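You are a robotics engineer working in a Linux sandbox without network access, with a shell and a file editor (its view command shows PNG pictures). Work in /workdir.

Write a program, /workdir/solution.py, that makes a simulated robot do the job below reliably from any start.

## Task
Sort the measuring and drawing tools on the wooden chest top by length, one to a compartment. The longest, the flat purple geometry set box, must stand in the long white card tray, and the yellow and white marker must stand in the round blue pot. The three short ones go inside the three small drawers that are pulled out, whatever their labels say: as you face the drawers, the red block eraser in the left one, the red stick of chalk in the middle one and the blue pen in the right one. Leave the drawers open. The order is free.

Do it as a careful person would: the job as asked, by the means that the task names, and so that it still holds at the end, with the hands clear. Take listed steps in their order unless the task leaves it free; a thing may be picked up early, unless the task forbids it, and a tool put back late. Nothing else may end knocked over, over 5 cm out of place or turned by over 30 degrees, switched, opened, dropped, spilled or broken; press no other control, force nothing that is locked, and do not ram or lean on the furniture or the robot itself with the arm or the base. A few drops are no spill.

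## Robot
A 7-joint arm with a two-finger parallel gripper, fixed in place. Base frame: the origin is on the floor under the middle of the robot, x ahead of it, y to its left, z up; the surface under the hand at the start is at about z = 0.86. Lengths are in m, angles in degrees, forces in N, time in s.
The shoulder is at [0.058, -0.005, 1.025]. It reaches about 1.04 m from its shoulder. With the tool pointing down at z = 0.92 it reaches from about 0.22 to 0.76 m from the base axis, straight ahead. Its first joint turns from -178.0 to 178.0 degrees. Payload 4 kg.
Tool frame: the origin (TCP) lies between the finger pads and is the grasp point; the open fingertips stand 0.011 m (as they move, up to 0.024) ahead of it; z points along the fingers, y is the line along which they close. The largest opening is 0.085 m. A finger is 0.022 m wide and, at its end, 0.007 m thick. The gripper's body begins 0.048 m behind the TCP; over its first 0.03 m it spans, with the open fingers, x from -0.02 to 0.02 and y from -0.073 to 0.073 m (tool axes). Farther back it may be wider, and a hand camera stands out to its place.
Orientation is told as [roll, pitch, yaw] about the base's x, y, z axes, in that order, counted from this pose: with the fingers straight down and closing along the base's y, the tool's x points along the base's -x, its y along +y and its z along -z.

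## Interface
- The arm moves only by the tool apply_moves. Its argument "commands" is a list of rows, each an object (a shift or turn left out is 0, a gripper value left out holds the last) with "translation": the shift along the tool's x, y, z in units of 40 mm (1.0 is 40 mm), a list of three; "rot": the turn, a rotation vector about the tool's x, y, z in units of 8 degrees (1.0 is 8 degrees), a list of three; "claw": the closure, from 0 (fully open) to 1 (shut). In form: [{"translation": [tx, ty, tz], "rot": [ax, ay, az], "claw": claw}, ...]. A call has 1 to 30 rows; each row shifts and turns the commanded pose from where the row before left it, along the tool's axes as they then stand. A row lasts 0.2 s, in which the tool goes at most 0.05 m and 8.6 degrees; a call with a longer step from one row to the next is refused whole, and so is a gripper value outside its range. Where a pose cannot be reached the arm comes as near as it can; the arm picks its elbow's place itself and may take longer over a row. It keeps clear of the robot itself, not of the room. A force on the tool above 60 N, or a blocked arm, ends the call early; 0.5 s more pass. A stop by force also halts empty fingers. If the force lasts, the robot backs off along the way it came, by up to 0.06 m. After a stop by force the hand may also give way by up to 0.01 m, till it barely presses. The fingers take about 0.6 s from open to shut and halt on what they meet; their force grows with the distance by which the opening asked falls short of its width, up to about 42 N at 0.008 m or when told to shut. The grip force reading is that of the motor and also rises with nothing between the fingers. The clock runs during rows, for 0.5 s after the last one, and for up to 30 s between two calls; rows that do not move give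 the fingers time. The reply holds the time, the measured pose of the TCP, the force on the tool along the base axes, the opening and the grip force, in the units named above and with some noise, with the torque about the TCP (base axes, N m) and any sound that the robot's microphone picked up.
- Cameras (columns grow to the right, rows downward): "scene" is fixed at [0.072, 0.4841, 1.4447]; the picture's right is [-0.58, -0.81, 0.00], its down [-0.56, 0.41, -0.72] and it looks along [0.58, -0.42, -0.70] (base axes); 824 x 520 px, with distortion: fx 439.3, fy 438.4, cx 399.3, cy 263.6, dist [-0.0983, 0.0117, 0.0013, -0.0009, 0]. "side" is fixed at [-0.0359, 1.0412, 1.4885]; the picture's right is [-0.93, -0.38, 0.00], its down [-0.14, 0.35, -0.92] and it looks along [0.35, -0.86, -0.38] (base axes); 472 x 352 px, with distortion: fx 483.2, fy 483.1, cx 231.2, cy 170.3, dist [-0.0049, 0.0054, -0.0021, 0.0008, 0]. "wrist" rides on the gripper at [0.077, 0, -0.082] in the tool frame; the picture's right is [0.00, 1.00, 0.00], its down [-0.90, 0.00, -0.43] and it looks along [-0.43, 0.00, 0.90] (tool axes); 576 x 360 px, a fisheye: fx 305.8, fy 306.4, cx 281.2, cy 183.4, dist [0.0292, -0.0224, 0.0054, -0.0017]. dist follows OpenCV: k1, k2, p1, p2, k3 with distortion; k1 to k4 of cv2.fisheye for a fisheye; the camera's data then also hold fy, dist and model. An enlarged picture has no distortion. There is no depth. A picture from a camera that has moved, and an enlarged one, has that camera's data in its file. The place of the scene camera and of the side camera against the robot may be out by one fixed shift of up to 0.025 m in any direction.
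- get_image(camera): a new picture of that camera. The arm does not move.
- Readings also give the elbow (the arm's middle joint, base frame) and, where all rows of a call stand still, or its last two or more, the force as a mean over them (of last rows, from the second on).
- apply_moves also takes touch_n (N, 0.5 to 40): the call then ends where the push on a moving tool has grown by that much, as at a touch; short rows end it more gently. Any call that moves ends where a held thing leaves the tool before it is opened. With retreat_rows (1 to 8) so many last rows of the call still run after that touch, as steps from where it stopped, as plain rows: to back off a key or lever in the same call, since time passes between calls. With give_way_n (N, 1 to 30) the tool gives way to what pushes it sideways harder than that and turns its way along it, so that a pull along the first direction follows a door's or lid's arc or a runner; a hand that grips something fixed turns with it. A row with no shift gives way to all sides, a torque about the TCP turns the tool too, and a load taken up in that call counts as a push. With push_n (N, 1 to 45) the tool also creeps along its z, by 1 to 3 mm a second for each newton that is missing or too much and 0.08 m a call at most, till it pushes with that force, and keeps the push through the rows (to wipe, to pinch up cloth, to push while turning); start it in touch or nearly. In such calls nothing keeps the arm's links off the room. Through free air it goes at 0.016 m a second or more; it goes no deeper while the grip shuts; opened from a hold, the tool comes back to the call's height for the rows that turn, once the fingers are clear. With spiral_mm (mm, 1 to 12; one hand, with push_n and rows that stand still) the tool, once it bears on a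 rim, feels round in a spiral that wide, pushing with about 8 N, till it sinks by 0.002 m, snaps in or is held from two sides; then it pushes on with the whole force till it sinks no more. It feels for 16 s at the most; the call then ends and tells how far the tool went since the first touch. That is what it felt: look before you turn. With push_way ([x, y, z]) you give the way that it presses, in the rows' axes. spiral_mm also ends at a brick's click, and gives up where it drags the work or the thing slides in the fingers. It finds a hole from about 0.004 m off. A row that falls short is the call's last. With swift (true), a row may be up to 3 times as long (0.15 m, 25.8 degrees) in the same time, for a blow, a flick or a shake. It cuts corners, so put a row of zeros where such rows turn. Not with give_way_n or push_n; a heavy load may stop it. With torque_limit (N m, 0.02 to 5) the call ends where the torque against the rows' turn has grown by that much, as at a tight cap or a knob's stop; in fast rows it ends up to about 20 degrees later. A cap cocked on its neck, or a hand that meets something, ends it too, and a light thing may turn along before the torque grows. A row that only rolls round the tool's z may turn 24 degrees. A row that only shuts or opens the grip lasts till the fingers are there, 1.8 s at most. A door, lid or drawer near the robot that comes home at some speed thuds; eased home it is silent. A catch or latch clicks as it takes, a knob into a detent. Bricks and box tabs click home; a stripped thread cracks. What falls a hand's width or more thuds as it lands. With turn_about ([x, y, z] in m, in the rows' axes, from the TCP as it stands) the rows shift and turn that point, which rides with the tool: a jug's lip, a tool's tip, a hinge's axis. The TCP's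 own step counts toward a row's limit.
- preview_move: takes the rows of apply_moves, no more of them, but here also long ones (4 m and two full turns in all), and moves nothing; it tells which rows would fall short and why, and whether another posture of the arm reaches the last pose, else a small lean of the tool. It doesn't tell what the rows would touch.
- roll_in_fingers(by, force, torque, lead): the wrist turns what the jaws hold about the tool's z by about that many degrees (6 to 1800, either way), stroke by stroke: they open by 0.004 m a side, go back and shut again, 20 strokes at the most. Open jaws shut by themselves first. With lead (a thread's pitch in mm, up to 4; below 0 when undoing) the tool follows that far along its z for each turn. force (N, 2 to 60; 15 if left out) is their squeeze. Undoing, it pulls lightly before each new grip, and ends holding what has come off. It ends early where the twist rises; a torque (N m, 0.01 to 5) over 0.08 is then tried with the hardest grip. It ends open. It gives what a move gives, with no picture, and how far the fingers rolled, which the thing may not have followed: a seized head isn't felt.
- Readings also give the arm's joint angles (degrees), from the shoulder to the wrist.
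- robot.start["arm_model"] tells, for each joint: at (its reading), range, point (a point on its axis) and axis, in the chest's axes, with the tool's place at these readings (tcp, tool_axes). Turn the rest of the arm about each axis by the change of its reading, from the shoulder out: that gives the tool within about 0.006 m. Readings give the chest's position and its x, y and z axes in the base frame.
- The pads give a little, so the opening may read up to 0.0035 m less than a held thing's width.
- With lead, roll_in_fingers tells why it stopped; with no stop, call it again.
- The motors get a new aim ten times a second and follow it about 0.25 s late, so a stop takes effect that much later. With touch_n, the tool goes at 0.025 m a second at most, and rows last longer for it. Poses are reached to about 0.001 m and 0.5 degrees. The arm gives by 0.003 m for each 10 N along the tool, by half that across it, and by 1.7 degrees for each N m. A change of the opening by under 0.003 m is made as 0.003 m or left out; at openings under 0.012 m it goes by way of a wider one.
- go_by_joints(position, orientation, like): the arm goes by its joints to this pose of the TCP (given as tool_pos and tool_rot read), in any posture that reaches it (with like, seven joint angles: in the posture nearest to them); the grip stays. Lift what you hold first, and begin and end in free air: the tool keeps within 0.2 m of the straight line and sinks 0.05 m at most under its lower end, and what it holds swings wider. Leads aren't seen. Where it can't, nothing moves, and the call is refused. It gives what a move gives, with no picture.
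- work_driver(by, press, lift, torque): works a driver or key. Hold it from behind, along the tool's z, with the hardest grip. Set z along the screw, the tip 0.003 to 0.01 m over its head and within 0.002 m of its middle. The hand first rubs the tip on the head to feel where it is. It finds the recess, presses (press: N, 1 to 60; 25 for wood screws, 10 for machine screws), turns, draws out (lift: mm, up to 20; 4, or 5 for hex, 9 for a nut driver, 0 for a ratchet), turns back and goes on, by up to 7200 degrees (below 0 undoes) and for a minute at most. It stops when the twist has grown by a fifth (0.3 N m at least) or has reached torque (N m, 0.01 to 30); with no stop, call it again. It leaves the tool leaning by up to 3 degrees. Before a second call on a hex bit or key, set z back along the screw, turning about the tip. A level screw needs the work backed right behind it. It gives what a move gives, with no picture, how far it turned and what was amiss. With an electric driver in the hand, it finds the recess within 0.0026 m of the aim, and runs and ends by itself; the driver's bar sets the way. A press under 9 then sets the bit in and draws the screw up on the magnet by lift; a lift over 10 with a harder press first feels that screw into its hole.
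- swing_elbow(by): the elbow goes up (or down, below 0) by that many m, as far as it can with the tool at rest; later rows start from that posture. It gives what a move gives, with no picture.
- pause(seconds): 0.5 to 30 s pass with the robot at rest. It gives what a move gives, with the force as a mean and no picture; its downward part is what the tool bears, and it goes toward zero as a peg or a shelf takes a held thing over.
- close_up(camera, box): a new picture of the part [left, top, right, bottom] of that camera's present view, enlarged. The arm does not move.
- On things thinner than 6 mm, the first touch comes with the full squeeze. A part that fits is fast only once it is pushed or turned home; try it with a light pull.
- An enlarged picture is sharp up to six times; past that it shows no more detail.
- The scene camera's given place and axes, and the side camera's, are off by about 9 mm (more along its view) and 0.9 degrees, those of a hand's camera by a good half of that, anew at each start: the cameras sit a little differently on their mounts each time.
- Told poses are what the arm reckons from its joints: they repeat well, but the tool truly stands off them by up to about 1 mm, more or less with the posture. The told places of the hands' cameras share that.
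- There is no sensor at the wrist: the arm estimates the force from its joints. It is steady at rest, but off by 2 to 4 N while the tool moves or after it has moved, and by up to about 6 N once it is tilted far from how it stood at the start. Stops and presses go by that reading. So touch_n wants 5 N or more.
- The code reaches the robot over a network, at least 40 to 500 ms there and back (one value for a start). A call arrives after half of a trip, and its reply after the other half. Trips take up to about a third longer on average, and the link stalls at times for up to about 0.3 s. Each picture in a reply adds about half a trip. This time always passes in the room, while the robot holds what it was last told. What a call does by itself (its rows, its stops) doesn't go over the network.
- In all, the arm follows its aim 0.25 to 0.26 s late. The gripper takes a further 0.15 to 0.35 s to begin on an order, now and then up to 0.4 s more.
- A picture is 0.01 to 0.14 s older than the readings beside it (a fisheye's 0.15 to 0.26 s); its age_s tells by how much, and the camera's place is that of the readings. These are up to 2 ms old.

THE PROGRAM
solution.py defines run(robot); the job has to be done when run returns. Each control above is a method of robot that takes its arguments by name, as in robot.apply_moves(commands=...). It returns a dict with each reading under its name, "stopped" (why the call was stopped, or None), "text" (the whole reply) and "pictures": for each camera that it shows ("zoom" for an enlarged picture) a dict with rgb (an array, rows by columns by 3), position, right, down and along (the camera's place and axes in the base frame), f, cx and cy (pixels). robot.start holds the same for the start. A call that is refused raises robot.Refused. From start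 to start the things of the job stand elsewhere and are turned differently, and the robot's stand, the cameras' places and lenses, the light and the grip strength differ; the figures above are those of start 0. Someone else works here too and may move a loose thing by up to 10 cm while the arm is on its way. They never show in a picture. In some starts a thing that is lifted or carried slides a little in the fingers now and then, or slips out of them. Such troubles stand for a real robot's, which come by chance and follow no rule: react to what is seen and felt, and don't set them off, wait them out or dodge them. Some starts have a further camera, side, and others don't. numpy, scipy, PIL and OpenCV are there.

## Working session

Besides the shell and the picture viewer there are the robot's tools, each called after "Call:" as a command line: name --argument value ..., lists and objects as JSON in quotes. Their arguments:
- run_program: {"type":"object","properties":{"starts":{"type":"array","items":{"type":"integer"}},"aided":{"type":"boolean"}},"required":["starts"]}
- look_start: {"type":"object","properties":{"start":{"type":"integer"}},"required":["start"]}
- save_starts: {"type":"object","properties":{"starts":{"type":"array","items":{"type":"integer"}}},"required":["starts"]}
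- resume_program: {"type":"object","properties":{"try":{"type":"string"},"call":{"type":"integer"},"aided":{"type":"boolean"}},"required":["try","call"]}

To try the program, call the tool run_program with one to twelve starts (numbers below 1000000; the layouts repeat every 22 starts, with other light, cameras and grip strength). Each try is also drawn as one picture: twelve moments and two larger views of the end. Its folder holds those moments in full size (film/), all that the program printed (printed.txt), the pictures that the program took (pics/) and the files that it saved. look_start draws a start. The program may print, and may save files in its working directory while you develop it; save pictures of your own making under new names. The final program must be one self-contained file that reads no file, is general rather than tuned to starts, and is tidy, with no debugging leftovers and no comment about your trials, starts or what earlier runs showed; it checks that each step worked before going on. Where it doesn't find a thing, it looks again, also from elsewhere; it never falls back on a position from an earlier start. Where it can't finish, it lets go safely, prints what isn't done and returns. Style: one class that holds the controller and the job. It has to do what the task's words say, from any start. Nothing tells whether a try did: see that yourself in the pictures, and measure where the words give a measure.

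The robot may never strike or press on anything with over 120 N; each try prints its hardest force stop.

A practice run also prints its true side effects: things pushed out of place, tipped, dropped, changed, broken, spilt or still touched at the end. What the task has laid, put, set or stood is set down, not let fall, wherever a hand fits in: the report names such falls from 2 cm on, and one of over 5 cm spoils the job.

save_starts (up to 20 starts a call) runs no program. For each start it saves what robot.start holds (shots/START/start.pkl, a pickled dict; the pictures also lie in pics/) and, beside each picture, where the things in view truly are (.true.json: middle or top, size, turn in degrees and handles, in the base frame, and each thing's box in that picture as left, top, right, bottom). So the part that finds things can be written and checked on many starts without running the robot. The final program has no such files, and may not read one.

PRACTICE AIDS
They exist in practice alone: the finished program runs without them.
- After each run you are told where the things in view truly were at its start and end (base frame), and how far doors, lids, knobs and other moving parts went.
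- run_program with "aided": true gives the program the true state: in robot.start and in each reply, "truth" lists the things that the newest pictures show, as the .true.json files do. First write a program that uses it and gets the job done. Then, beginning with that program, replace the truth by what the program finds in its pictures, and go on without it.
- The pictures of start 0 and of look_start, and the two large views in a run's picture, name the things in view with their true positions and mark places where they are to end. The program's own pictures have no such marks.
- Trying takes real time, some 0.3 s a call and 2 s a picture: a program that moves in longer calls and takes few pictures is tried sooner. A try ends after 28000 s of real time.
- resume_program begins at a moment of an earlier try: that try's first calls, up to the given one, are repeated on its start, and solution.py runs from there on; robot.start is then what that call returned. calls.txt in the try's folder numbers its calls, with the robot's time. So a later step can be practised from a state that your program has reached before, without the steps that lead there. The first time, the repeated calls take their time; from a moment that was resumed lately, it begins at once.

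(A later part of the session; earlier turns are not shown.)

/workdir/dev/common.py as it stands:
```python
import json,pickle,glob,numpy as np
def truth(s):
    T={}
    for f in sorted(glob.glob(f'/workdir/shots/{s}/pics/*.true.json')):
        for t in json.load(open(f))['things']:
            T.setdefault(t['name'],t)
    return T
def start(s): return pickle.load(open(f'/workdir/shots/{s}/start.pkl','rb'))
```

View /workdir/viz/scenes0.jpg

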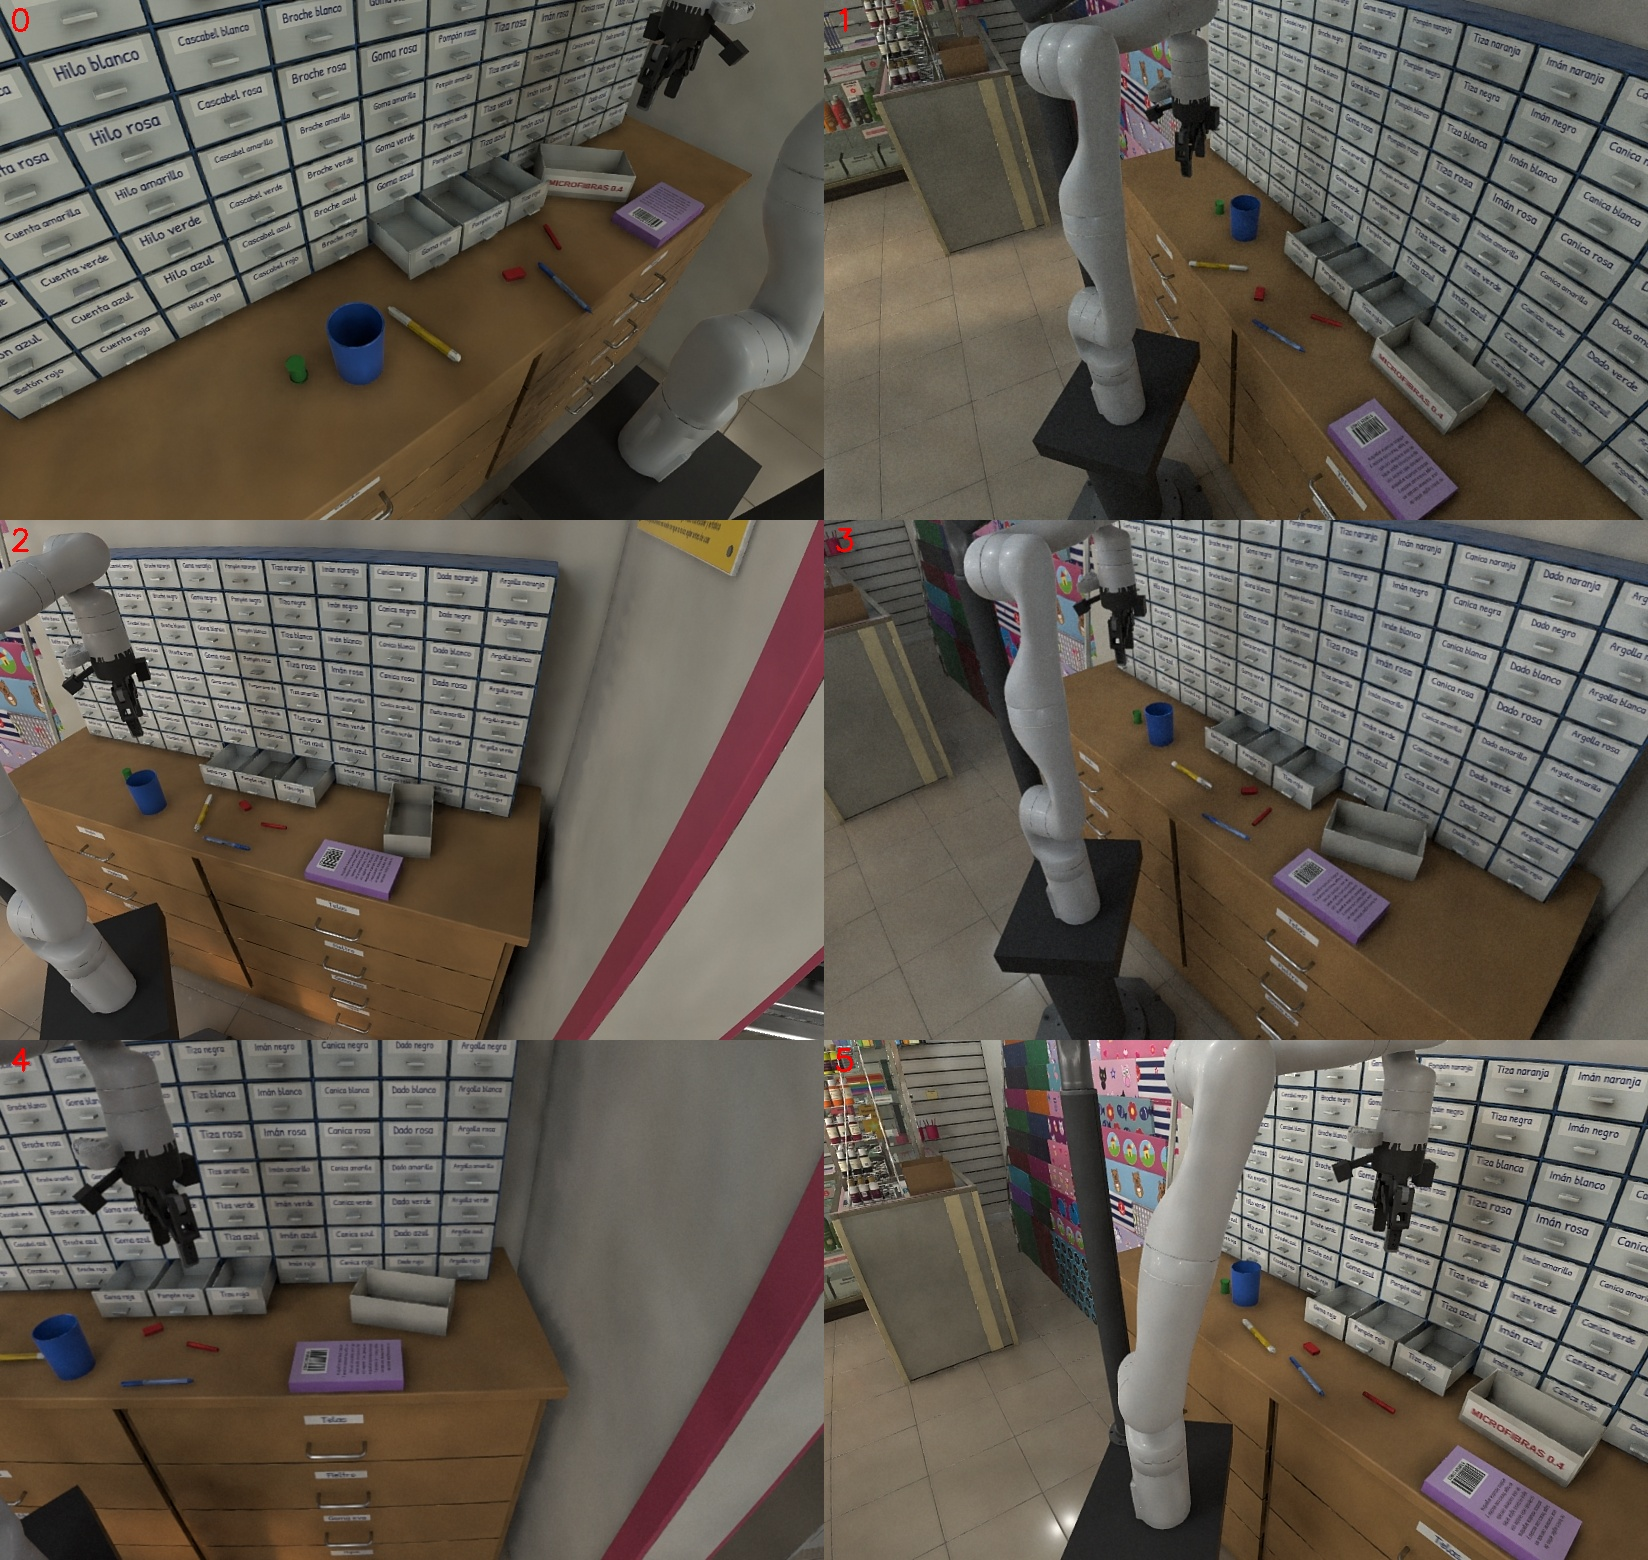

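View /workdir/viz/wrists0.jpg

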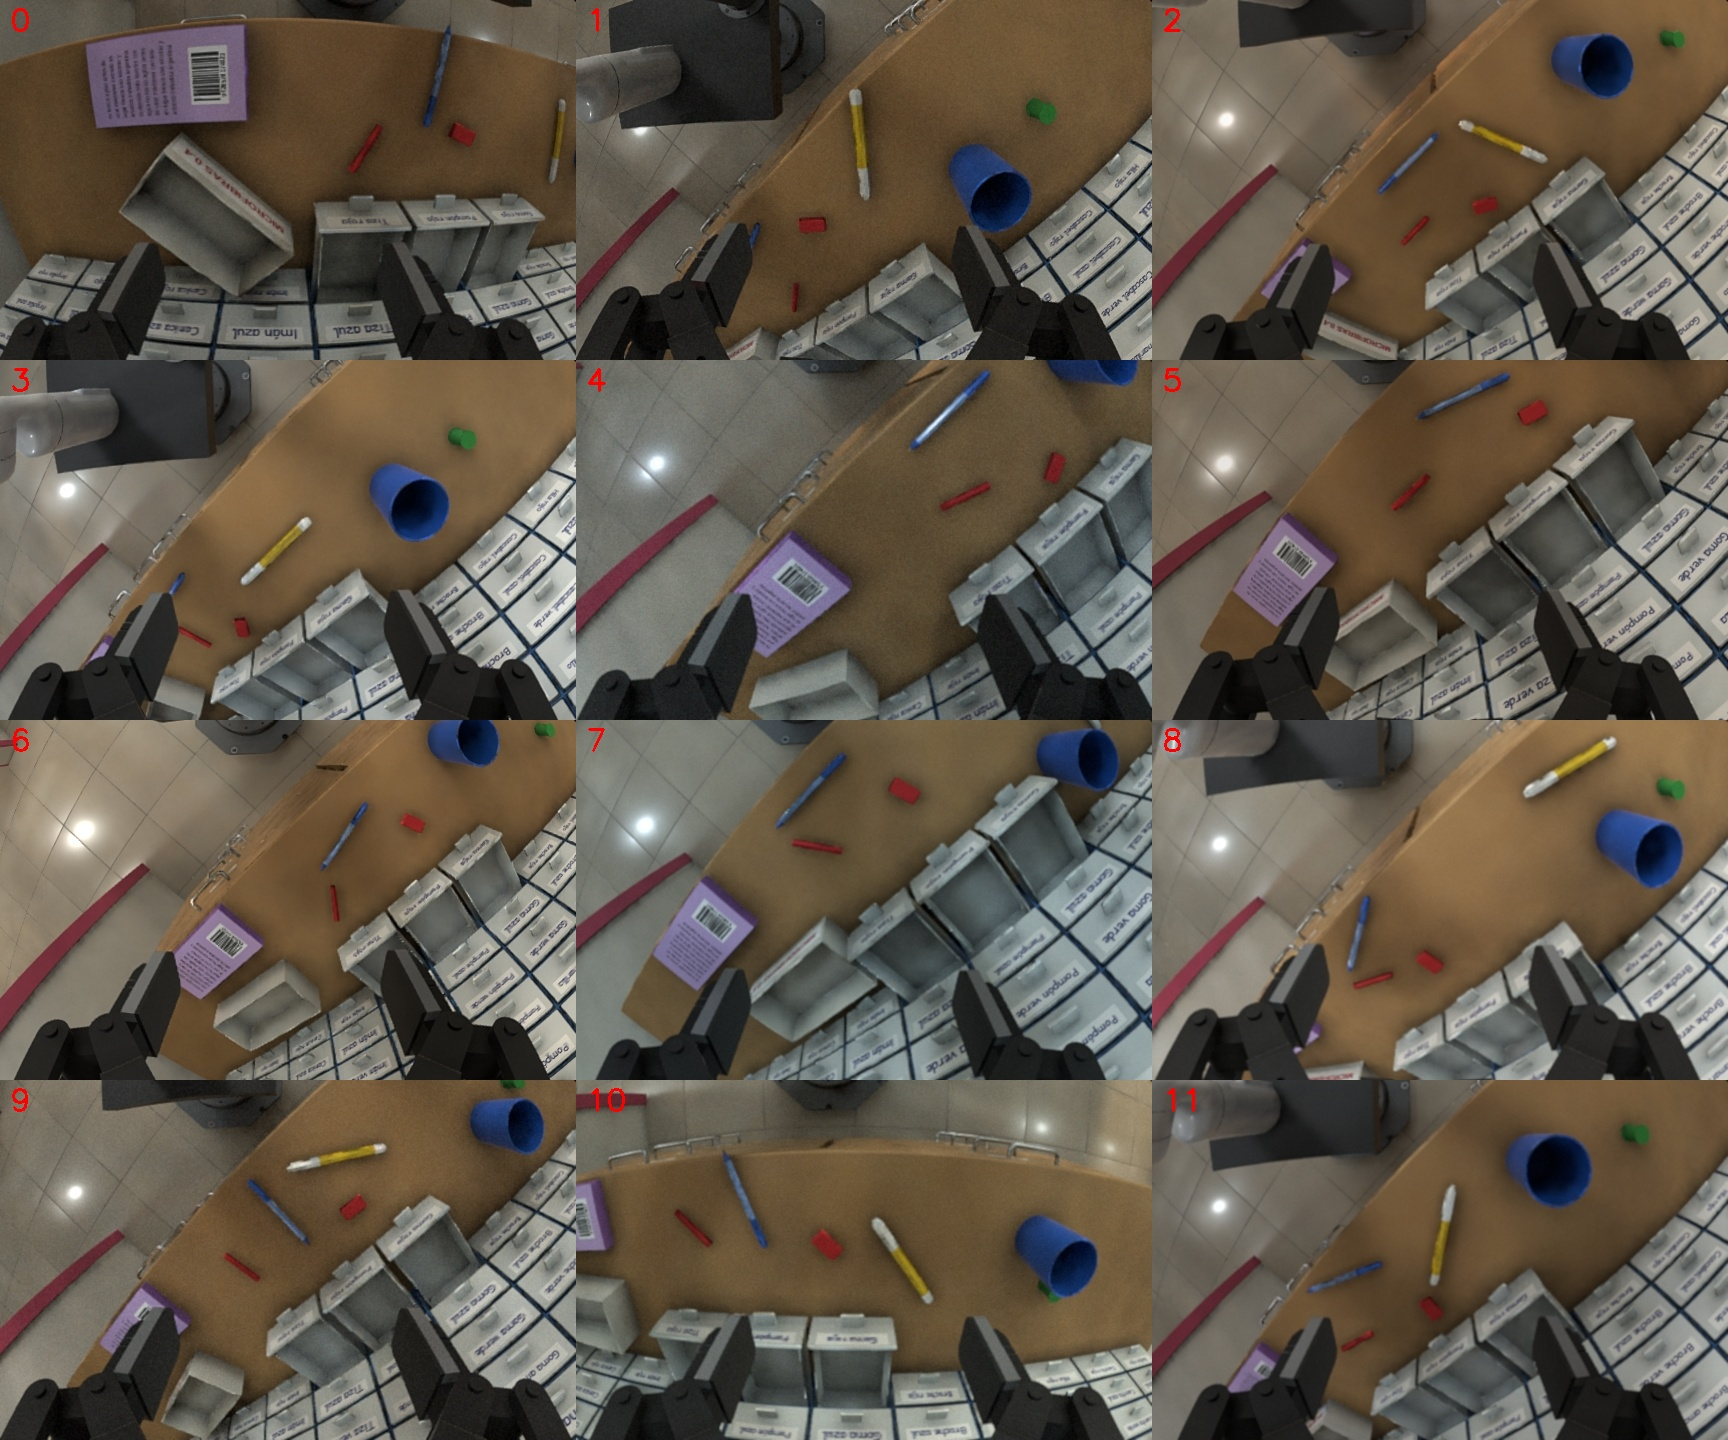

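```bash
cd /workdir/dev; cat >> common.py <<'E'
def frame(T):
    d=T['red pompom drawer']; a=np.radians(d['yaw']+90)
    return np.array(d['top'][:2]),a
def tochest(T,p):
    o,a=frame(T); q=np.array(p[:2])-o
    return np.array([q@[np.cos(a),np.sin(a)],q@[-np.sin(a),np.cos(a)]])
E
python3 -c "
from common import *
np.set_printoptions(precision=3,suppress=True,sign=' ')
names=set()
for s in range(22):
    T=truth(s); 
    if s+22<40: T={**truth(s+22),**T}
    names|={n for n in T if 'handles' not in T[n]}
    o,a=frame(T); r='%2d %3d %s'%(s,np.degrees(a),tochest(T,[0,0]))
    for n in ['geometry set','display tray','blue pen pot','green thread reel']:
        if n in T: r+=' | %s %4d'%(tochest(T,T[n]['centre']),(T[n]['yaw']-np.degrees(a))%180)
    print(r)
print(names)
print({s:(list(start(s)['pictures']),start(s)['pictures']['wrist']['f'],start(s)['pictures']['wrist']['rgb'].shape, start(s)['pictures']['scene']['f']) for s in range(0,40,5)})
"
cat > ../solution.py <<'E'
import numpy as np, pickle, time
from scipy.spatial.transform import Rotation as Rot
R0=np.diag([-1.,1,-1])
def run(robot):
    out=[]
    def pic(cam='wrist'):
        t=time.time(); r=robot.get_image(camera=cam); out.append(r); print('pic',time.time()-t,r['t']); return r
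    def go(p,o,like=None):
        t=time.time()
        try:
            r=robot.go_by_joints(position=p,orientation=o,**({'like':like} if like else {}))
            print(time.time()-t,r['t'],r['tool_pos'],r['tool_rot'],r['joint angles'],r['stopped'],list(r['pictures']))
            return r
        except robot.Refused as e: print('refused',e)
    t=time.time(); r=robot.apply_moves(commands=[{'translation':[0,-1,0]}]*3); print(time.time()-t,r['text'],list(r['pictures']),list(r))
    print(robot.preview_move(commands=[{'translation':[0,-10,0]}]*3)['text'])
    r=robot.preview_move(commands=[{'translation':[0,1,0]}]*3); print(r)
    pic()
    r=robot.close_up(camera='wrist',box=[150,0,450,200]); out.append(r); print(r['text'],{k:(v if k!='rgb' else v.shape) for k,v in r['pictures']['zoom'].items()})
    r=go([0.45,-0.033,1.1],[0,0,0]); print(r['text']); pic()
    go([0.53,-0.033,1.03],[0,0,0]); pic()
    go([0.53,-0.158,1.03],[0,0,0]); pic()
    go([0.45,0.1,1.05],[0,0,-30]); pic()
    go([0.45,-0.2,1.05],[0,0,30]); pic()
    go([0.45,-0.35,1.05],[0,0,0]); pic()
    go([0.35,-0.4,1.0],[0,0,-60]); pic()
    go([0.35,0.0,1.1],[0,0,80]); pic()
    go([0.35,0.0,1.1],[0,0,-80]); pic()
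    go([0.42,0.3,1.08],[0,0,0]); pic()
    for yaw in (-50,40):
        go([0.35,0.2,1.1],[0,0,yaw]); pic('scene')
        out.append(robot.close_up(camera='side',box=[130,0,330,200]))
    robot.apply_moves(commands=[{'claw':0.75}]);
    out.append(robot.close_up(camera='side',box=[130,0,330,200])); pic()
    pickle.dump(out,open('out.pkl','wb'))
E
```

```text
 0   0 [-0.587  0.033] | [-0.257 -0.367]    0 | [-0.076 -0.322]   46 | [-0.174  0.348]   44
 1  45 [-0.636  0.082] | [-0.256 -0.368]    0 | [-0.076 -0.285]   90 | [-0.129  0.31 ]   82 | [-0.136  0.432]   90
 2  45 [-0.687  0.083] | [-0.257 -0.367]    0 | [-0.078 -0.446]   12 | [-0.216  0.262]   89
 3  45 [-0.637  0.083] | [-0.257 -0.367]    0 | [-0.086 -0.354]  111 | [-0.146  0.305]    9
 4  45 [-0.687  0.083] | [-0.257 -0.367]    0 | [-0.088 -0.478]   74 | [-0.238  0.163]  136 | [-0.137  0.433]   90
 5  45 [-0.636  0.082] | [-0.256 -0.368]    0 | [-0.066 -0.336]   85 | [-0.124  0.361]   83
 6  45 [-0.687  0.083] | [-0.257 -0.367]    0 | [-0.095 -0.375]   87 | [-0.247  0.218]  125
 7  45 [-0.636  0.082] | [-0.256 -0.368]    0 | [-0.076 -0.285]   90 | [-0.076  0.242]  154 | [-0.136  0.432]   90
 8  45 [-0.687  0.083] | [-0.257 -0.367]    0 | [-0.071 -0.407]   67 | [-0.132  0.323]    9
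 9  45 [-0.637  0.083] | [-0.257 -0.367]    0 | [-0.071 -0.407]  105 | [-0.107  0.349]  169
10   0 [-0.637  0.033] | [-0.257 -0.367]    0 | [-0.087 -0.37 ]   86 | [-0.213  0.392]   89
11  45 [-0.637  0.083] | [-0.257 -0.367]    0 | [-0.062 -0.386]   95 | [-0.205  0.284]  114
12  45 [-0.687  0.033] | [-0.257 -0.368]    0 | [-0.102 -0.322]   73 | [-0.165  0.303]   79
13  45 [-0.636  0.033] | [-0.256 -0.368]    0 | [-0.088 -0.335]   73 | [-0.103  0.302]   95 | [-0.137  0.433]   90
14   0 [-0.637  0.083] | [-0.257 -0.367]    0 | [-0.097 -0.362]   95 | [-0.213  0.402]   83
15  45 [-0.636  0.082] | [-0.256 -0.368]    0 | [-0.06  -0.483]   97 | [-0.249  0.325]  145
16  45 [-0.586  0.132] | [-0.256 -0.368]    0 | [-0.06  -0.367]   94 | [-0.252  0.318]   13
17  45 [-0.687  0.083] | [-0.257 -0.367]    0 | [-0.088 -0.489]  106 | [-0.118  0.22 ]  142
18  45 [-0.636  0.082] | [-0.256 -0.368]    0 | [-0.107 -0.305]   86 | [-0.278  0.36 ]   56
19  45 [-0.687  0.083] | [-0.257 -0.367]    0 | [-0.067 -0.381]   92 | [-0.13   0.239]   89
20  45 [-0.587  0.082] | [-0.257 -0.368]    0 | [-0.083 -0.361]  128 | [-0.275  0.373]   44
21  45 [-0.636  0.033] | [-0.256 -0.368]    0 | [-0.072 -0.339]  114 | [-0.076  0.326]  131
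{'blue pen', 'blue pen pot', 'red chalk', 'display tray', 'red chalk drawer', 'geometry set', 'green thread reel', 'red pompom drawer', 'marker', 'red eraser drawer', 'red eraser'}
{0: (['scene', 'wrist', 'side'], 305.8, (360, 576, 3), 439.3), 5: (['scene', 'wrist', 'side'], 305.8, (360, 576, 3), 433.4), 10: (['scene', 'wrist', 'side'], 305.8, (360, 576, 3), 461.9), 15: (['scene', 'wrist', 'side'], 305.8, (360, 576, 3), 434.0), 20: (['scene', 'wrist', 'side'], 305.8, (360, 576, 3), 431.2), 25: (['scene', 'wrist', 'side'], 305.8, (360, 576, 3), 475.5), 30: (['scene', 'wrist', 'side'], 305.8, (360, 576, 3), 477.9), 35: (['scene', 'wrist', 'side'], 305.8, (360, 576, 3), 489.0)}
```

Call:
run_program --starts '[0]' --aided true

```text
start 0: the program crashed; ended at 2 s after 4 calls; force stops 0; side effects: none; picture: runs/003_start0/film.png
truly, at the start (base frame, m): geometry set middle [0.33, -0.4, 0.872], turned 0.0 degrees; display tray middle [0.511, -0.355, 0.895], turned -134.0 degrees; red chalk middle [0.425, -0.152, 0.865], turned 63.0 degrees; red pompom drawer top [0.587, -0.033, 0.871], turned -90.0 degrees; red eraser middle [0.4, -0.011, 0.865], turned -18.0 degrees; red eraser drawer top [0.587, 0.092, 0.871], turned -90.0 degrees; marker middle [0.399, 0.205, 0.866], turned -80.0 degrees; blue pen pot middle [0.413, 0.315, 0.91], turned 44.0 degrees; blue pen middle [0.323, -0.061, 0.864], turned -98.0 degrees; red chalk drawer top [0.587, -0.158, 0.871], turned -90.0 degrees; pink magnet drawer middle [0.684, -0.283, 1.188], slid to 0.0 (shut 0.0, open 0.12); yellow magnet drawer middle [0.684, -0.283, 1.113], slid to 0.0 (shut 0.0, open 0.12); white magnet drawer middle [0.684, -0.283, 1.263], slid to 0.0 (shut 0.0, open 0.12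); green magnet drawer middle [0.684, -0.283, 1.038], slid to 0.0 (shut 0.0, open 0.12); pink chalk drawer middle [0.684, -0.158, 1.188], slid to 0.0 (shut 0.0, open 0.12); yellow chalk drawer middle [0.684, -0.158, 1.113], slid to 0.0 (shut 0.0, open 0.12)
truly, at the end (base frame, m): geometry set middle [0.33, -0.4, 0.872], turned 0.0 degrees; display tray middle [0.511, -0.355, 0.895], turned -134.0 degrees; red chalk middle [0.425, -0.152, 0.865], turned 63.0 degrees; red pompom drawer top [0.587, -0.033, 0.871], turned -90.0 degrees; red eraser middle [0.4, -0.011, 0.865], turned -18.0 degrees; red eraser drawer top [0.587, 0.092, 0.871], turned -90.0 degrees; marker middle [0.399, 0.205, 0.866], turned -80.0 degrees; blue pen pot middle [0.413, 0.315, 0.91], turned 44.0 degrees; blue pen middle [0.323, -0.061, 0.864], turned -98.0 degrees; red chalk drawer top [0.587, -0.158, 0.871], turned -90.0 degrees; pink marble drawer middle [0.684, -0.408, 1.188], slid to 0.0 (shut 0.0, open 0.12); yellow marble drawer middle [0.684, -0.408, 1.113], slid to 0.0 (shut 0.0, open 0.12); pink magnet drawer middle [0.684, -0.283, 1.188], slid to 0.0 (shut 0.0, open 0.12); yellow magnet drawer middle [0.684, -0.283, 1.113], slid to 0.0 (shut 0.0, open 0.12); white marble drawer middle [0.684, -0.408, 1.263], slid to 0.0 (shut 0.0, open 0.12); green marble drawer middle [0.684, -0.408, 1.038], slid to 0.0 (shut 0.0, open 0.12)
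truly, parts that move: pink magnet drawer slides from 0 (shut) to 120 (open) mm: 0 at the start, 0 to 0 on the way, 0 at the end; yellow magnet drawer slides from 0 (shut) to 120 (open) mm: 0 at the start, 0 to 0 on the way, 0 at the end; white magnet drawer slides from 0 (shut) to 120 (open) mm: 0 at the start, 0 to 0 on the way, 0 at the end; green magnet drawer slides from 0 (shut) to 120 (open) mm: 0 at the start, 0 to 0 on the way, 0 at the end; pink chalk drawer slides from 0 (shut) to 120 (open) mm: 0 at the start, 0 to 0 on the way, 0 at the end; yellow chalk drawer slides from 0 (shut) to 120 (open) mm: 0 at the start, 0 to 0 on the way, 0 at the end; pink marble drawer slides from 0 (shut) to 120 (open) mm: 0 at the start, 0 to 0 on the way, 0 at the end; yellow marble drawer slides from 0 (shut) to 120 (open) mm: 0 at the start, 0 to 0 on the way, 0 at the end
33, 0.871], 'size': [0.1, 0.151], 'yaw': -90.0}, {'name': 'red eraser', 'centre': [0.4, -0.011, 0.865], 'size': [0.022, 0.04, 0.011], 'yaw': -18.0, 'tilt': 0, 'foot_top_z': [0.86, 0.871]}, {'name': 'red eraser drawer', 'top': [0.587, 0.092, 0.871], 'size': [0.1, 0.151], 'yaw': -90.0}, {'name': 'marker', 'centre': [0.399, 0.205, 0.866], 'size': [0.014, 0.15, 0.012], 'yaw': -80.0, 'tilt': 0, 'foot_top_z': [0.86, 0.872]}, {'name': 'blue pen pot', 'centre': [0.413, 0.315, 0.91], 'size': [0.08, 0.08, 0.1], 'yaw': 44.0, 'tilt': 0, 'foot_top_z': [0.86, 0.96]}, {'name': 'blue pen', 'centre': [0.323, -0.061, 0.864], 'size': [0.01, 0.14, 0.009], 'yaw': -98.0, 'tilt': 0, 'foot_top_z': [0.86, 0.869]}, {'name': 'red chalk drawer', 'top': [0.587, -0.158, 0.871], 'size': [0.1, 0.151], 'yaw': -90.0}, {'name': 'pink marble drawer', 'centre': [0.684, -0.408, 1.188], 'handles': [[0.609, -0.408, 1.19]], 'moves': 'slides',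 'axis': [-1.0, 0.0, 0.0], 'now': 0.0, 'shut_open': [0.0, 0.12]}, {'name': 'yellow marble drawer', 'centre': [0.684, -0.408, 1.113], 'handles': [[0.609, -0.408, 1.115]], 'moves': 'slides', 'axis': [-1.0, 0.0, 0.0], 'now': 0.0, 'shut_open': [0.0, 0.12]}, {'name': 'pink magnet drawer', 'centre': [0.684, -0.283, 1.188], 'handles': [[0.609, -0.283, 1.19]], 'moves': 'slides', 'axis': [-1.0, 0.0, 0.0], 'now': 0.0, 'shut_open': [0.0, 0.12]}, {'name': 'yellow magnet drawer', 'centre': [0.684, -0.283, 1.113], 'handles': [[0.609, -0.283, 1.115]], 'moves': 'slides', 'axis': [-1.0, 0.0, 0.0], 'now': 0.0, 'shut_open': [0.0, 0.12]}, {'name': 'white marble drawer', 'centre': [0.684, -0.408, 1.263], 'handles': [[0.609, -0.408, 1.265]], 'moves': 'slides', 'axis': [-1.0, 0.0, 0.0], 'now': 0.0, 'shut_open': [0.0, 0.12]}, {'name': 'green marble drawer', 'centre': [0.684, -0.408, 1.038], 'handles': [[0.609, -0.408, 1.04]], 'moves': 'slides', 'axis': [-1.0, 0.0, 0.0], 'now': 0.0, 'shut_open': [0.0, 0.12]}], 'pictures': {}}
Traceback (most recent call last):
  File "solution.py", line 18, in run
    pic()
    ~~~^^
  File "solution.py", line 7, in pic
    t=time.time(); r=robot.get_image(camera=cam); out.append(r); print('pic',time.time()-t,r['t']); return r
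                                                                                           ~^^^^^
KeyError: 't'
```

```bash
cd /workdir; ls -R runs/003_start0; cut -c1-700 runs/003_start0/printed.txt | head -30; cat runs/003_start0/calls.txt; sed -i "s/print('pic',time.time()-t,r\['t'\])/print('pic',round(time.time()-t,2),list(r))/" solution.py
```

```text
runs/003_start0:
calls.txt
film
film.png
pics
printed.txt
solution.py

runs/003_start0/film:
00_0s.png
01_0s.png
02_0s.png
03_0s.png
04_0s.png
05_0s.png
06_2s.png
07_2s.png
08_2s.png
09_2s.png
10_2s.png
11_2s.png

runs/003_start0/pics:
000_scene.json
000_scene.png
000_side.json
000_side.png
000_wrist.json
000_wrist.png
004_wrist.json
004_wrist.png
1.6221866607666016 t: 1.9
tool_pos: [0.375, -0.3856, 1.1519]
tool_rot: [0.0, 0.0, 0.0]
ft_force: [-0.7, 0.3, 1.7]
ft_torque: [-0.18, -0.15, -0.03]
gripper_width: 0.0853
gripper_force: 0.1
joint angles: [-40.0, 27.1, 21.9, 52.7, -10.0, 101.8, -122.3]
elbow: [0.2052, -0.1289, 1.398]
joints allow a turn about the tool's z of: [60.0, -320.0]
chest position: [0.0001, 0.0001, 1.0248]
chest axes: [[1.0, 0.0, 0.0], [0.0, 1.0, 0.0], [0.0, 0.0, 1.0]] [] ['stopped', 'text', 't', 'tool_pos', 'tool_rot', 'ft_force', 'ft_torque', 'gripper_width', 'gripper_force', 'joint angles', 'elbow', "joints allow a turn about the tool's z of", 'chest position', 'chest axes', 'truth', 'pictures']
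would fall short: row 1, 2, 3 (row 1: joint 6 at its end (1 is at the shoulder); short by 0.291 m and 0.0 degrees; no clear posture reaches the last pose from here)
{'stopped': None, 'text': 'every row is in reach', 'every row is in reach': '', 'truth': [{'name': 'geometry set', 'centre': [0.33, -0.4, 0.872], 'size': [0.11, 0.025, 0.2], 'yaw': 0.0, 'tilt': 90, 'foot_top_z': [0.86, 0.885]}, {'name': 'display tray', 'centre': [0.511, -0.355, 0.895], 'size': [0.2, 0.11, 0.07], 'yaw': -134.0, 'tilt': 0, 'foot_top_z': [0.86, 0.93]}, {'name': 'red chalk', 'centre': [0.425, -0.152, 0.865], 'size': [0.011, 0.07, 0.01], 'yaw': 63.0, 'tilt': 0, 'foot_top_z': [0.86, 0.87]}, {'name': 'red pompom drawer', 'top': [0.587, -0.033, 0.871], 'size': [0.1, 0.151], 'yaw': -90.0}, {'name': 'red eraser', 'centre': [0.4, -0.011, 0.865], 'size': [0.022, 0.04, 0.011], 'yaw': -18
Traceback (most recent call last):
  File "solution.py", line 18, in run
    pic()
    ~~~^^
  File "solution.py", line 7, in pic
    t=time.time(); r=robot.get_image(camera=cam); out.append(r); print('pic',time.time()-t,r['t']); return r
                                                                                           ~^^^^^
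KeyError: 't'
1 1.9 s apply_moves
2 2.0 s preview_move
3 2.1 s preview_move
4 2.2 s get_image
```

Call:
run_program --starts '[0]'

```text
start 0: the program ran to its end; ended at 70 s after 34 calls; force stops 0; side effects: none; picture: runs/004_start0/film.png
truly, at the start (base frame, m): geometry set middle [0.33, -0.4, 0.872], turned 0.0 degrees; display tray middle [0.511, -0.355, 0.895], turned -134.0 degrees; red chalk middle [0.425, -0.152, 0.865], turned 63.0 degrees; red pompom drawer top [0.587, -0.033, 0.871], turned -90.0 degrees; red eraser middle [0.4, -0.011, 0.865], turned -18.0 degrees; red eraser drawer top [0.587, 0.092, 0.871], turned -90.0 degrees; marker middle [0.399, 0.205, 0.866], turned -80.0 degrees; blue pen pot middle [0.413, 0.315, 0.91], turned 44.0 degrees; blue pen middle [0.323, -0.061, 0.864], turned -98.0 degrees; red chalk drawer top [0.587, -0.158, 0.871], turned -90.0 degrees; pink magnet drawer middle [0.684, -0.283, 1.188], slid to 0.0 (shut 0.0, open 0.12); yellow magnet drawer middle [0.684, -0.283, 1.113], slid to 0.0 (shut 0.0, open 0.12); white magnet drawer middle [0.684, -0.283, 1.263], slid to 0.0 (shut 0.0, open 0.12); green magnet drawer middle [0.684, -0.283, 1.038], slid to 0.0 (shut 0.0, open 0.12); pink chalk drawer middle [0.684, -0.158, 1.188], slid to 0.0 (shut 0.0, open 0.12); yellow chalk drawer middle [0.684, -0.158, 1.113], slid to 0.0 (shut 0.0, open 0.12)
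truly, at the end (base frame, m): geometry set middle [0.33, -0.4, 0.872], turned 0.0 degrees; display tray middle [0.511, -0.355, 0.895], turned -134.0 degrees; red chalk middle [0.425, -0.152, 0.865], turned 63.0 degrees; red pompom drawer top [0.587, -0.033, 0.871], turned -90.0 degrees; red eraser middle [0.4, -0.011, 0.865], turned -18.0 degrees; red eraser drawer top [0.587, 0.092, 0.871], turned -90.0 degrees; marker middle [0.399, 0.205, 0.866], turned -80.0 degrees; blue pen pot middle [0.413, 0.315, 0.91], turned 44.0 degrees; blue pen middle [0.323, -0.061, 0.864], turned -98.0 degrees; red chalk drawer top [0.587, -0.158, 0.871], turned -90.0 degrees; green thread reel middle [0.45, 0.4, 0.878], turned -90.0 degrees; red eraser drawer middle [0.564, 0.092, 0.888], slid to 0.12 (shut 0.0, open 0.12); yellow peg drawer middle [0.684, 0.217, 1.113], slid to 0.0 (shut 0.0, open 0.12); green peg drawer middle [0.684, 0.217, 1.038], slid to 0.0 (shut 0.0, open 0.12); pink peg drawer middle [0.684, 0.217, 1.188], slid to 0.0 (shut 0.0, open 0.12); yellow eraser drawer middle [0.684, 0.092, 1.113], slid to 0.0 (shut 0.0, open 0.12)
truly, parts that move: pink magnet drawer slides from 0 (shut) to 120 (open) mm: 0 at the start, 0 to 0 on the way, 0 at the end; yellow magnet drawer slides from 0 (shut) to 120 (open) mm: 0 at the start, 0 to 0 on the way, 0 at the end; white magnet drawer slides from 0 (shut) to 120 (open) mm: 0 at the start, 0 to 0 on the way, 0 at the end; green magnet drawer slides from 0 (shut) to 120 (open) mm: 0 at the start, 0 to 0 on the way, 0 at the end; pink chalk drawer slides from 0 (shut) to 120 (open) mm: 0 at the start, 0 to 0 on the way, 0 at the end; yellow chalk drawer slides from 0 (shut) to 120 (open) mm: 0 at the start, 0 to 0 on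 the way, 0 at the end; pink marble drawer slides from 0 (shut) to 120 (open) mm: 0 at the start, 0 to 0 on the way, 0 at the end; yellow marble drawer slides from 0 (shut) to 120 (open) mm: 0 at the start, 0 to 0 on the way, 0 at the end
x': 244.2, 'cy': 453.5, 'age_s': 0.219, 'rgb': (576, 576, 3)}
5.766102313995361 7.9 [0.4496, -0.0331, 1.1002] [0.2, 0.1, 0.1] [51.3, 28.5, 90.9, 86.2, -28.6, 94.0, -142.2] None []
t: 7.9
tool_pos: [0.4496, -0.0331, 1.1002]
tool_rot: [0.2, 0.1, 0.1]
ft_force: [0.4, 1.0, 1.0]
ft_torque: [-0.02, 0.02, 0.04]
gripper_width: 0.0853
gripper_force: 0.0
joint angles: [51.3, 28.5, 90.9, 86.2, -28.6, 94.0, -142.2]
elbow: [0.198, 0.1529, 1.3921]
chest position: [0.0001, 0.0001, 1.0248]
chest axes: [[1.0, 0.0, 0.0], [0.0, 1.0, 0.0], [0.0, 0.0, 1.0]]
pic 1.85 ['stopped', 'text', 'taken', 'pictures']
1.29152512550354 9.4 [0.5302, -0.0334, 1.0299] [-0.2, 0.2, 0.1] [37.4, 38.6, 77.3, 81.6, -37.2, 88.9, -142.5] None []
pic 1.16 ['stopped', 'text', 'taken', 'pictures']
1.7212653160095215 11.3 [0.5305, -0.1585, 1.0301] [0.0, 0.1, 0.2] [15.5, 36.0, 63.4, 76.1, -31.7, 86.6, -134.9] None []
pic 1.15 ['stopped', 'text', 'taken', 'pictures']
12.55094313621521 25.3 [0.4501, 0.0998, 1.0502] [-0.2, 0.1, -30.1] [-11.8, 16.7, -34.8, 89.3, 9.7, 77.3, 125.9] None []
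pic 1.78 ['stopped', 'text', 'taken', 'pictures']
9.546350002288818 37.8 [0.4497, -0.2002, 1.0503] [-0.1, 0.1, 30.1] [7.4, 22.5, 51.3, 85.1, -17.4, 80.8, -105.3] None []
pic 1.99 ['stopped', 'text', 'taken', 'pictures']
1.6680781841278076 40.0 [0.4496, -0.3501, 1.0499] [0.0, 0.2, 0.1] [-18.0, 34.3, 46.6, 66.4, -24.0, 88.7, -120.1] None []
pic 1.15 ['stopped', 'text', 'taken', 'pictures']
2.46197247505188 42.4 [0.3498, -0.3998, 0.9994] [-0.1, -0.2, -60.0] [-14.9, 43.0, 76.4, 81.3, -41.6, 87.1, -151.0] None []
pic 1.43 ['stopped', 'text', 'taken', 'pictures']
2.639080047607422 45.7 [0.3497, -0.0, 1.1003] [-0.2, 0.0, 80.2] [29.0, -4.5, 26.9, 100.4, 2.0, 83.4, -102.1] None []
pic 2.76 ['stopped', 'text', 'taken', 'pictures']
7.391581058502197 54.9 [0.3497, -0.0005, 1.1003] [0.0, 0.1, -80.0] [100.6, -29.9, 64.5, 100.9, 26.7, 92.6, 61.9] None []
pic 2.28 ['stopped', 'text', 'taken', 'pictures']
3.9972503185272217 59.5 [0.4202, 0.2998, 1.08] [0.0, 0.3, 0.1] [32.8, 22.4, -10.6, 72.6, 3.9, 85.6, 137.2] None []
pic 1.4 ['stopped', 'text', 'taken', 'pictures']
2.934302568435669 62.4 [0.3502, 0.1997, 1.1] [0.1, 0.0, -49.8] [41.8, 5.1, 8.4, 91.1, -0.8, 83.7, 96.8] None []
pic 1.82 ['stopped', 'text', 'taken', 'pictures']
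4.296900272369385 68.2 [0.3497, 0.1998, 1.0999] [-0.2, -0.1, 39.8] [152.4, -36.1, 74.8, 92.5, 35.1, 96.9, 143.7] None []
pic 1.74 ['stopped', 'text', 'taken', 'pictures']
pic 2.06 ['stopped', 'text', 'taken', 'pictures']
```

```bash
cd /workdir; ls runs/004_start0 runs/004_start0/pics; head -22 runs/004_start0/printed.txt | tail -9 | cut -c1-600; cat > dev/mont.py <<'E'
import sys,cv2,numpy as np,os
def mont(files,out,cols=3,w=576):
    ims=[]
    for f in files:
        im=cv2.imread(f) if isinstance(f,str) else f
        im=cv2.resize(im,(w,int(im.shape[0]*w/im.shape[1])),interpolation=cv2.INTER_AREA)
        if isinstance(f,str): cv2.putText(im,os.path.basename(f)[:-4],(5,18),0,0.55,(0,255,255),1)
        ims.append(im)
    rows=[]
    for i in range(0,len(ims),cols):
        r=ims[i:i+cols]; h=max(x.shape[0] for x in r)
        r=[np.pad(x,((0,h-x.shape[0]),(0,0),(0,0))) for x in r]+[np.zeros((h,w,3),np.uint8)]*(cols-len(r))
        rows.append(np.hstack(r))
    cv2.imwrite(out,np.vstack(rows))
if __name__=='__main__':
    mont(sys.argv[3:],'/workdir/viz/m.jpg',int(sys.argv[1]),int(sys.argv[2]))
E
python3 dev/mont.py 3 576 $(ls runs/004_start0/pics/*wrist.png | tail -12); cp viz/m.jpg viz/m1.jpg;  python3 dev/mont.py 2 576 $(ls runs/004_start0/pics/*zoom.png)
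```

```text
runs/004_start0:
calls.txt
film
film.png
out.pkl
pics
printed.txt
solution.py

runs/004_start0/pics:
000_scene.json
000_scene.png
000_side.json
000_side.png
000_wrist.json
000_wrist.png
004_wrist.json
004_wrist.png
005_zoom.json
005_zoom.png
008_wrist.json
008_wrist.png
010_wrist.json
010_wrist.png
012_wrist.json
012_wrist.png
015_wrist.json
015_wrist.png
018_wrist.json
018_wrist.png
020_wrist.json
020_wrist.png
022_wrist.json
022_wrist.png
025_wrist.json
025_wrist.png
028_wrist.json
028_wrist.png
030_wrist.json
030_wrist.png
033_scene.json
033_scene.png
034_zoom.json
034_zoom.png
037_scene.json
037_scene.png
038_zoom.json
038_zoom.png
040_zoom.json
040_zoom.png
041_wrist.json
041_wrist.png
{'stopped': None, 'text': 'every row is in reach', 'every row is in reach': '', 'pictures': {}}
pic 1.48 ['stopped', 'text', 'taken', 'pictures']
1.54 times; it has an f, cx and cy of its own {'position': array([ 0.2987, -0.3863,  1.2322]), 'right': array([-1.0e-04,  1.0e+00,  1.5e-03]), 'down': array([ 9.021e-01, -5.000e-04,  4.315e-01]), 'along': array([ 0.4315,  0.0015, -0.9021]), 'f': 469.7, 'cx': 244.2, 'cy': 453.5, 'age_s': 0.219, 'rgb': (576, 576, 3)}
5.766102313995361 7.9 [0.4496, -0.0331, 1.1002] [0.2, 0.1, 0.1] [51.3, 28.5, 90.9, 86.2, -28.6, 94.0, -142.2] None []
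t: 7.9
tool_pos: [0.4496, -0.0331, 1.1002]
tool_rot: [0.2, 0.1, 0.1]
ft_force: [0.4, 1.0, 1.0]
ft_torque: [-0.02, 0.02, 0.04]
```

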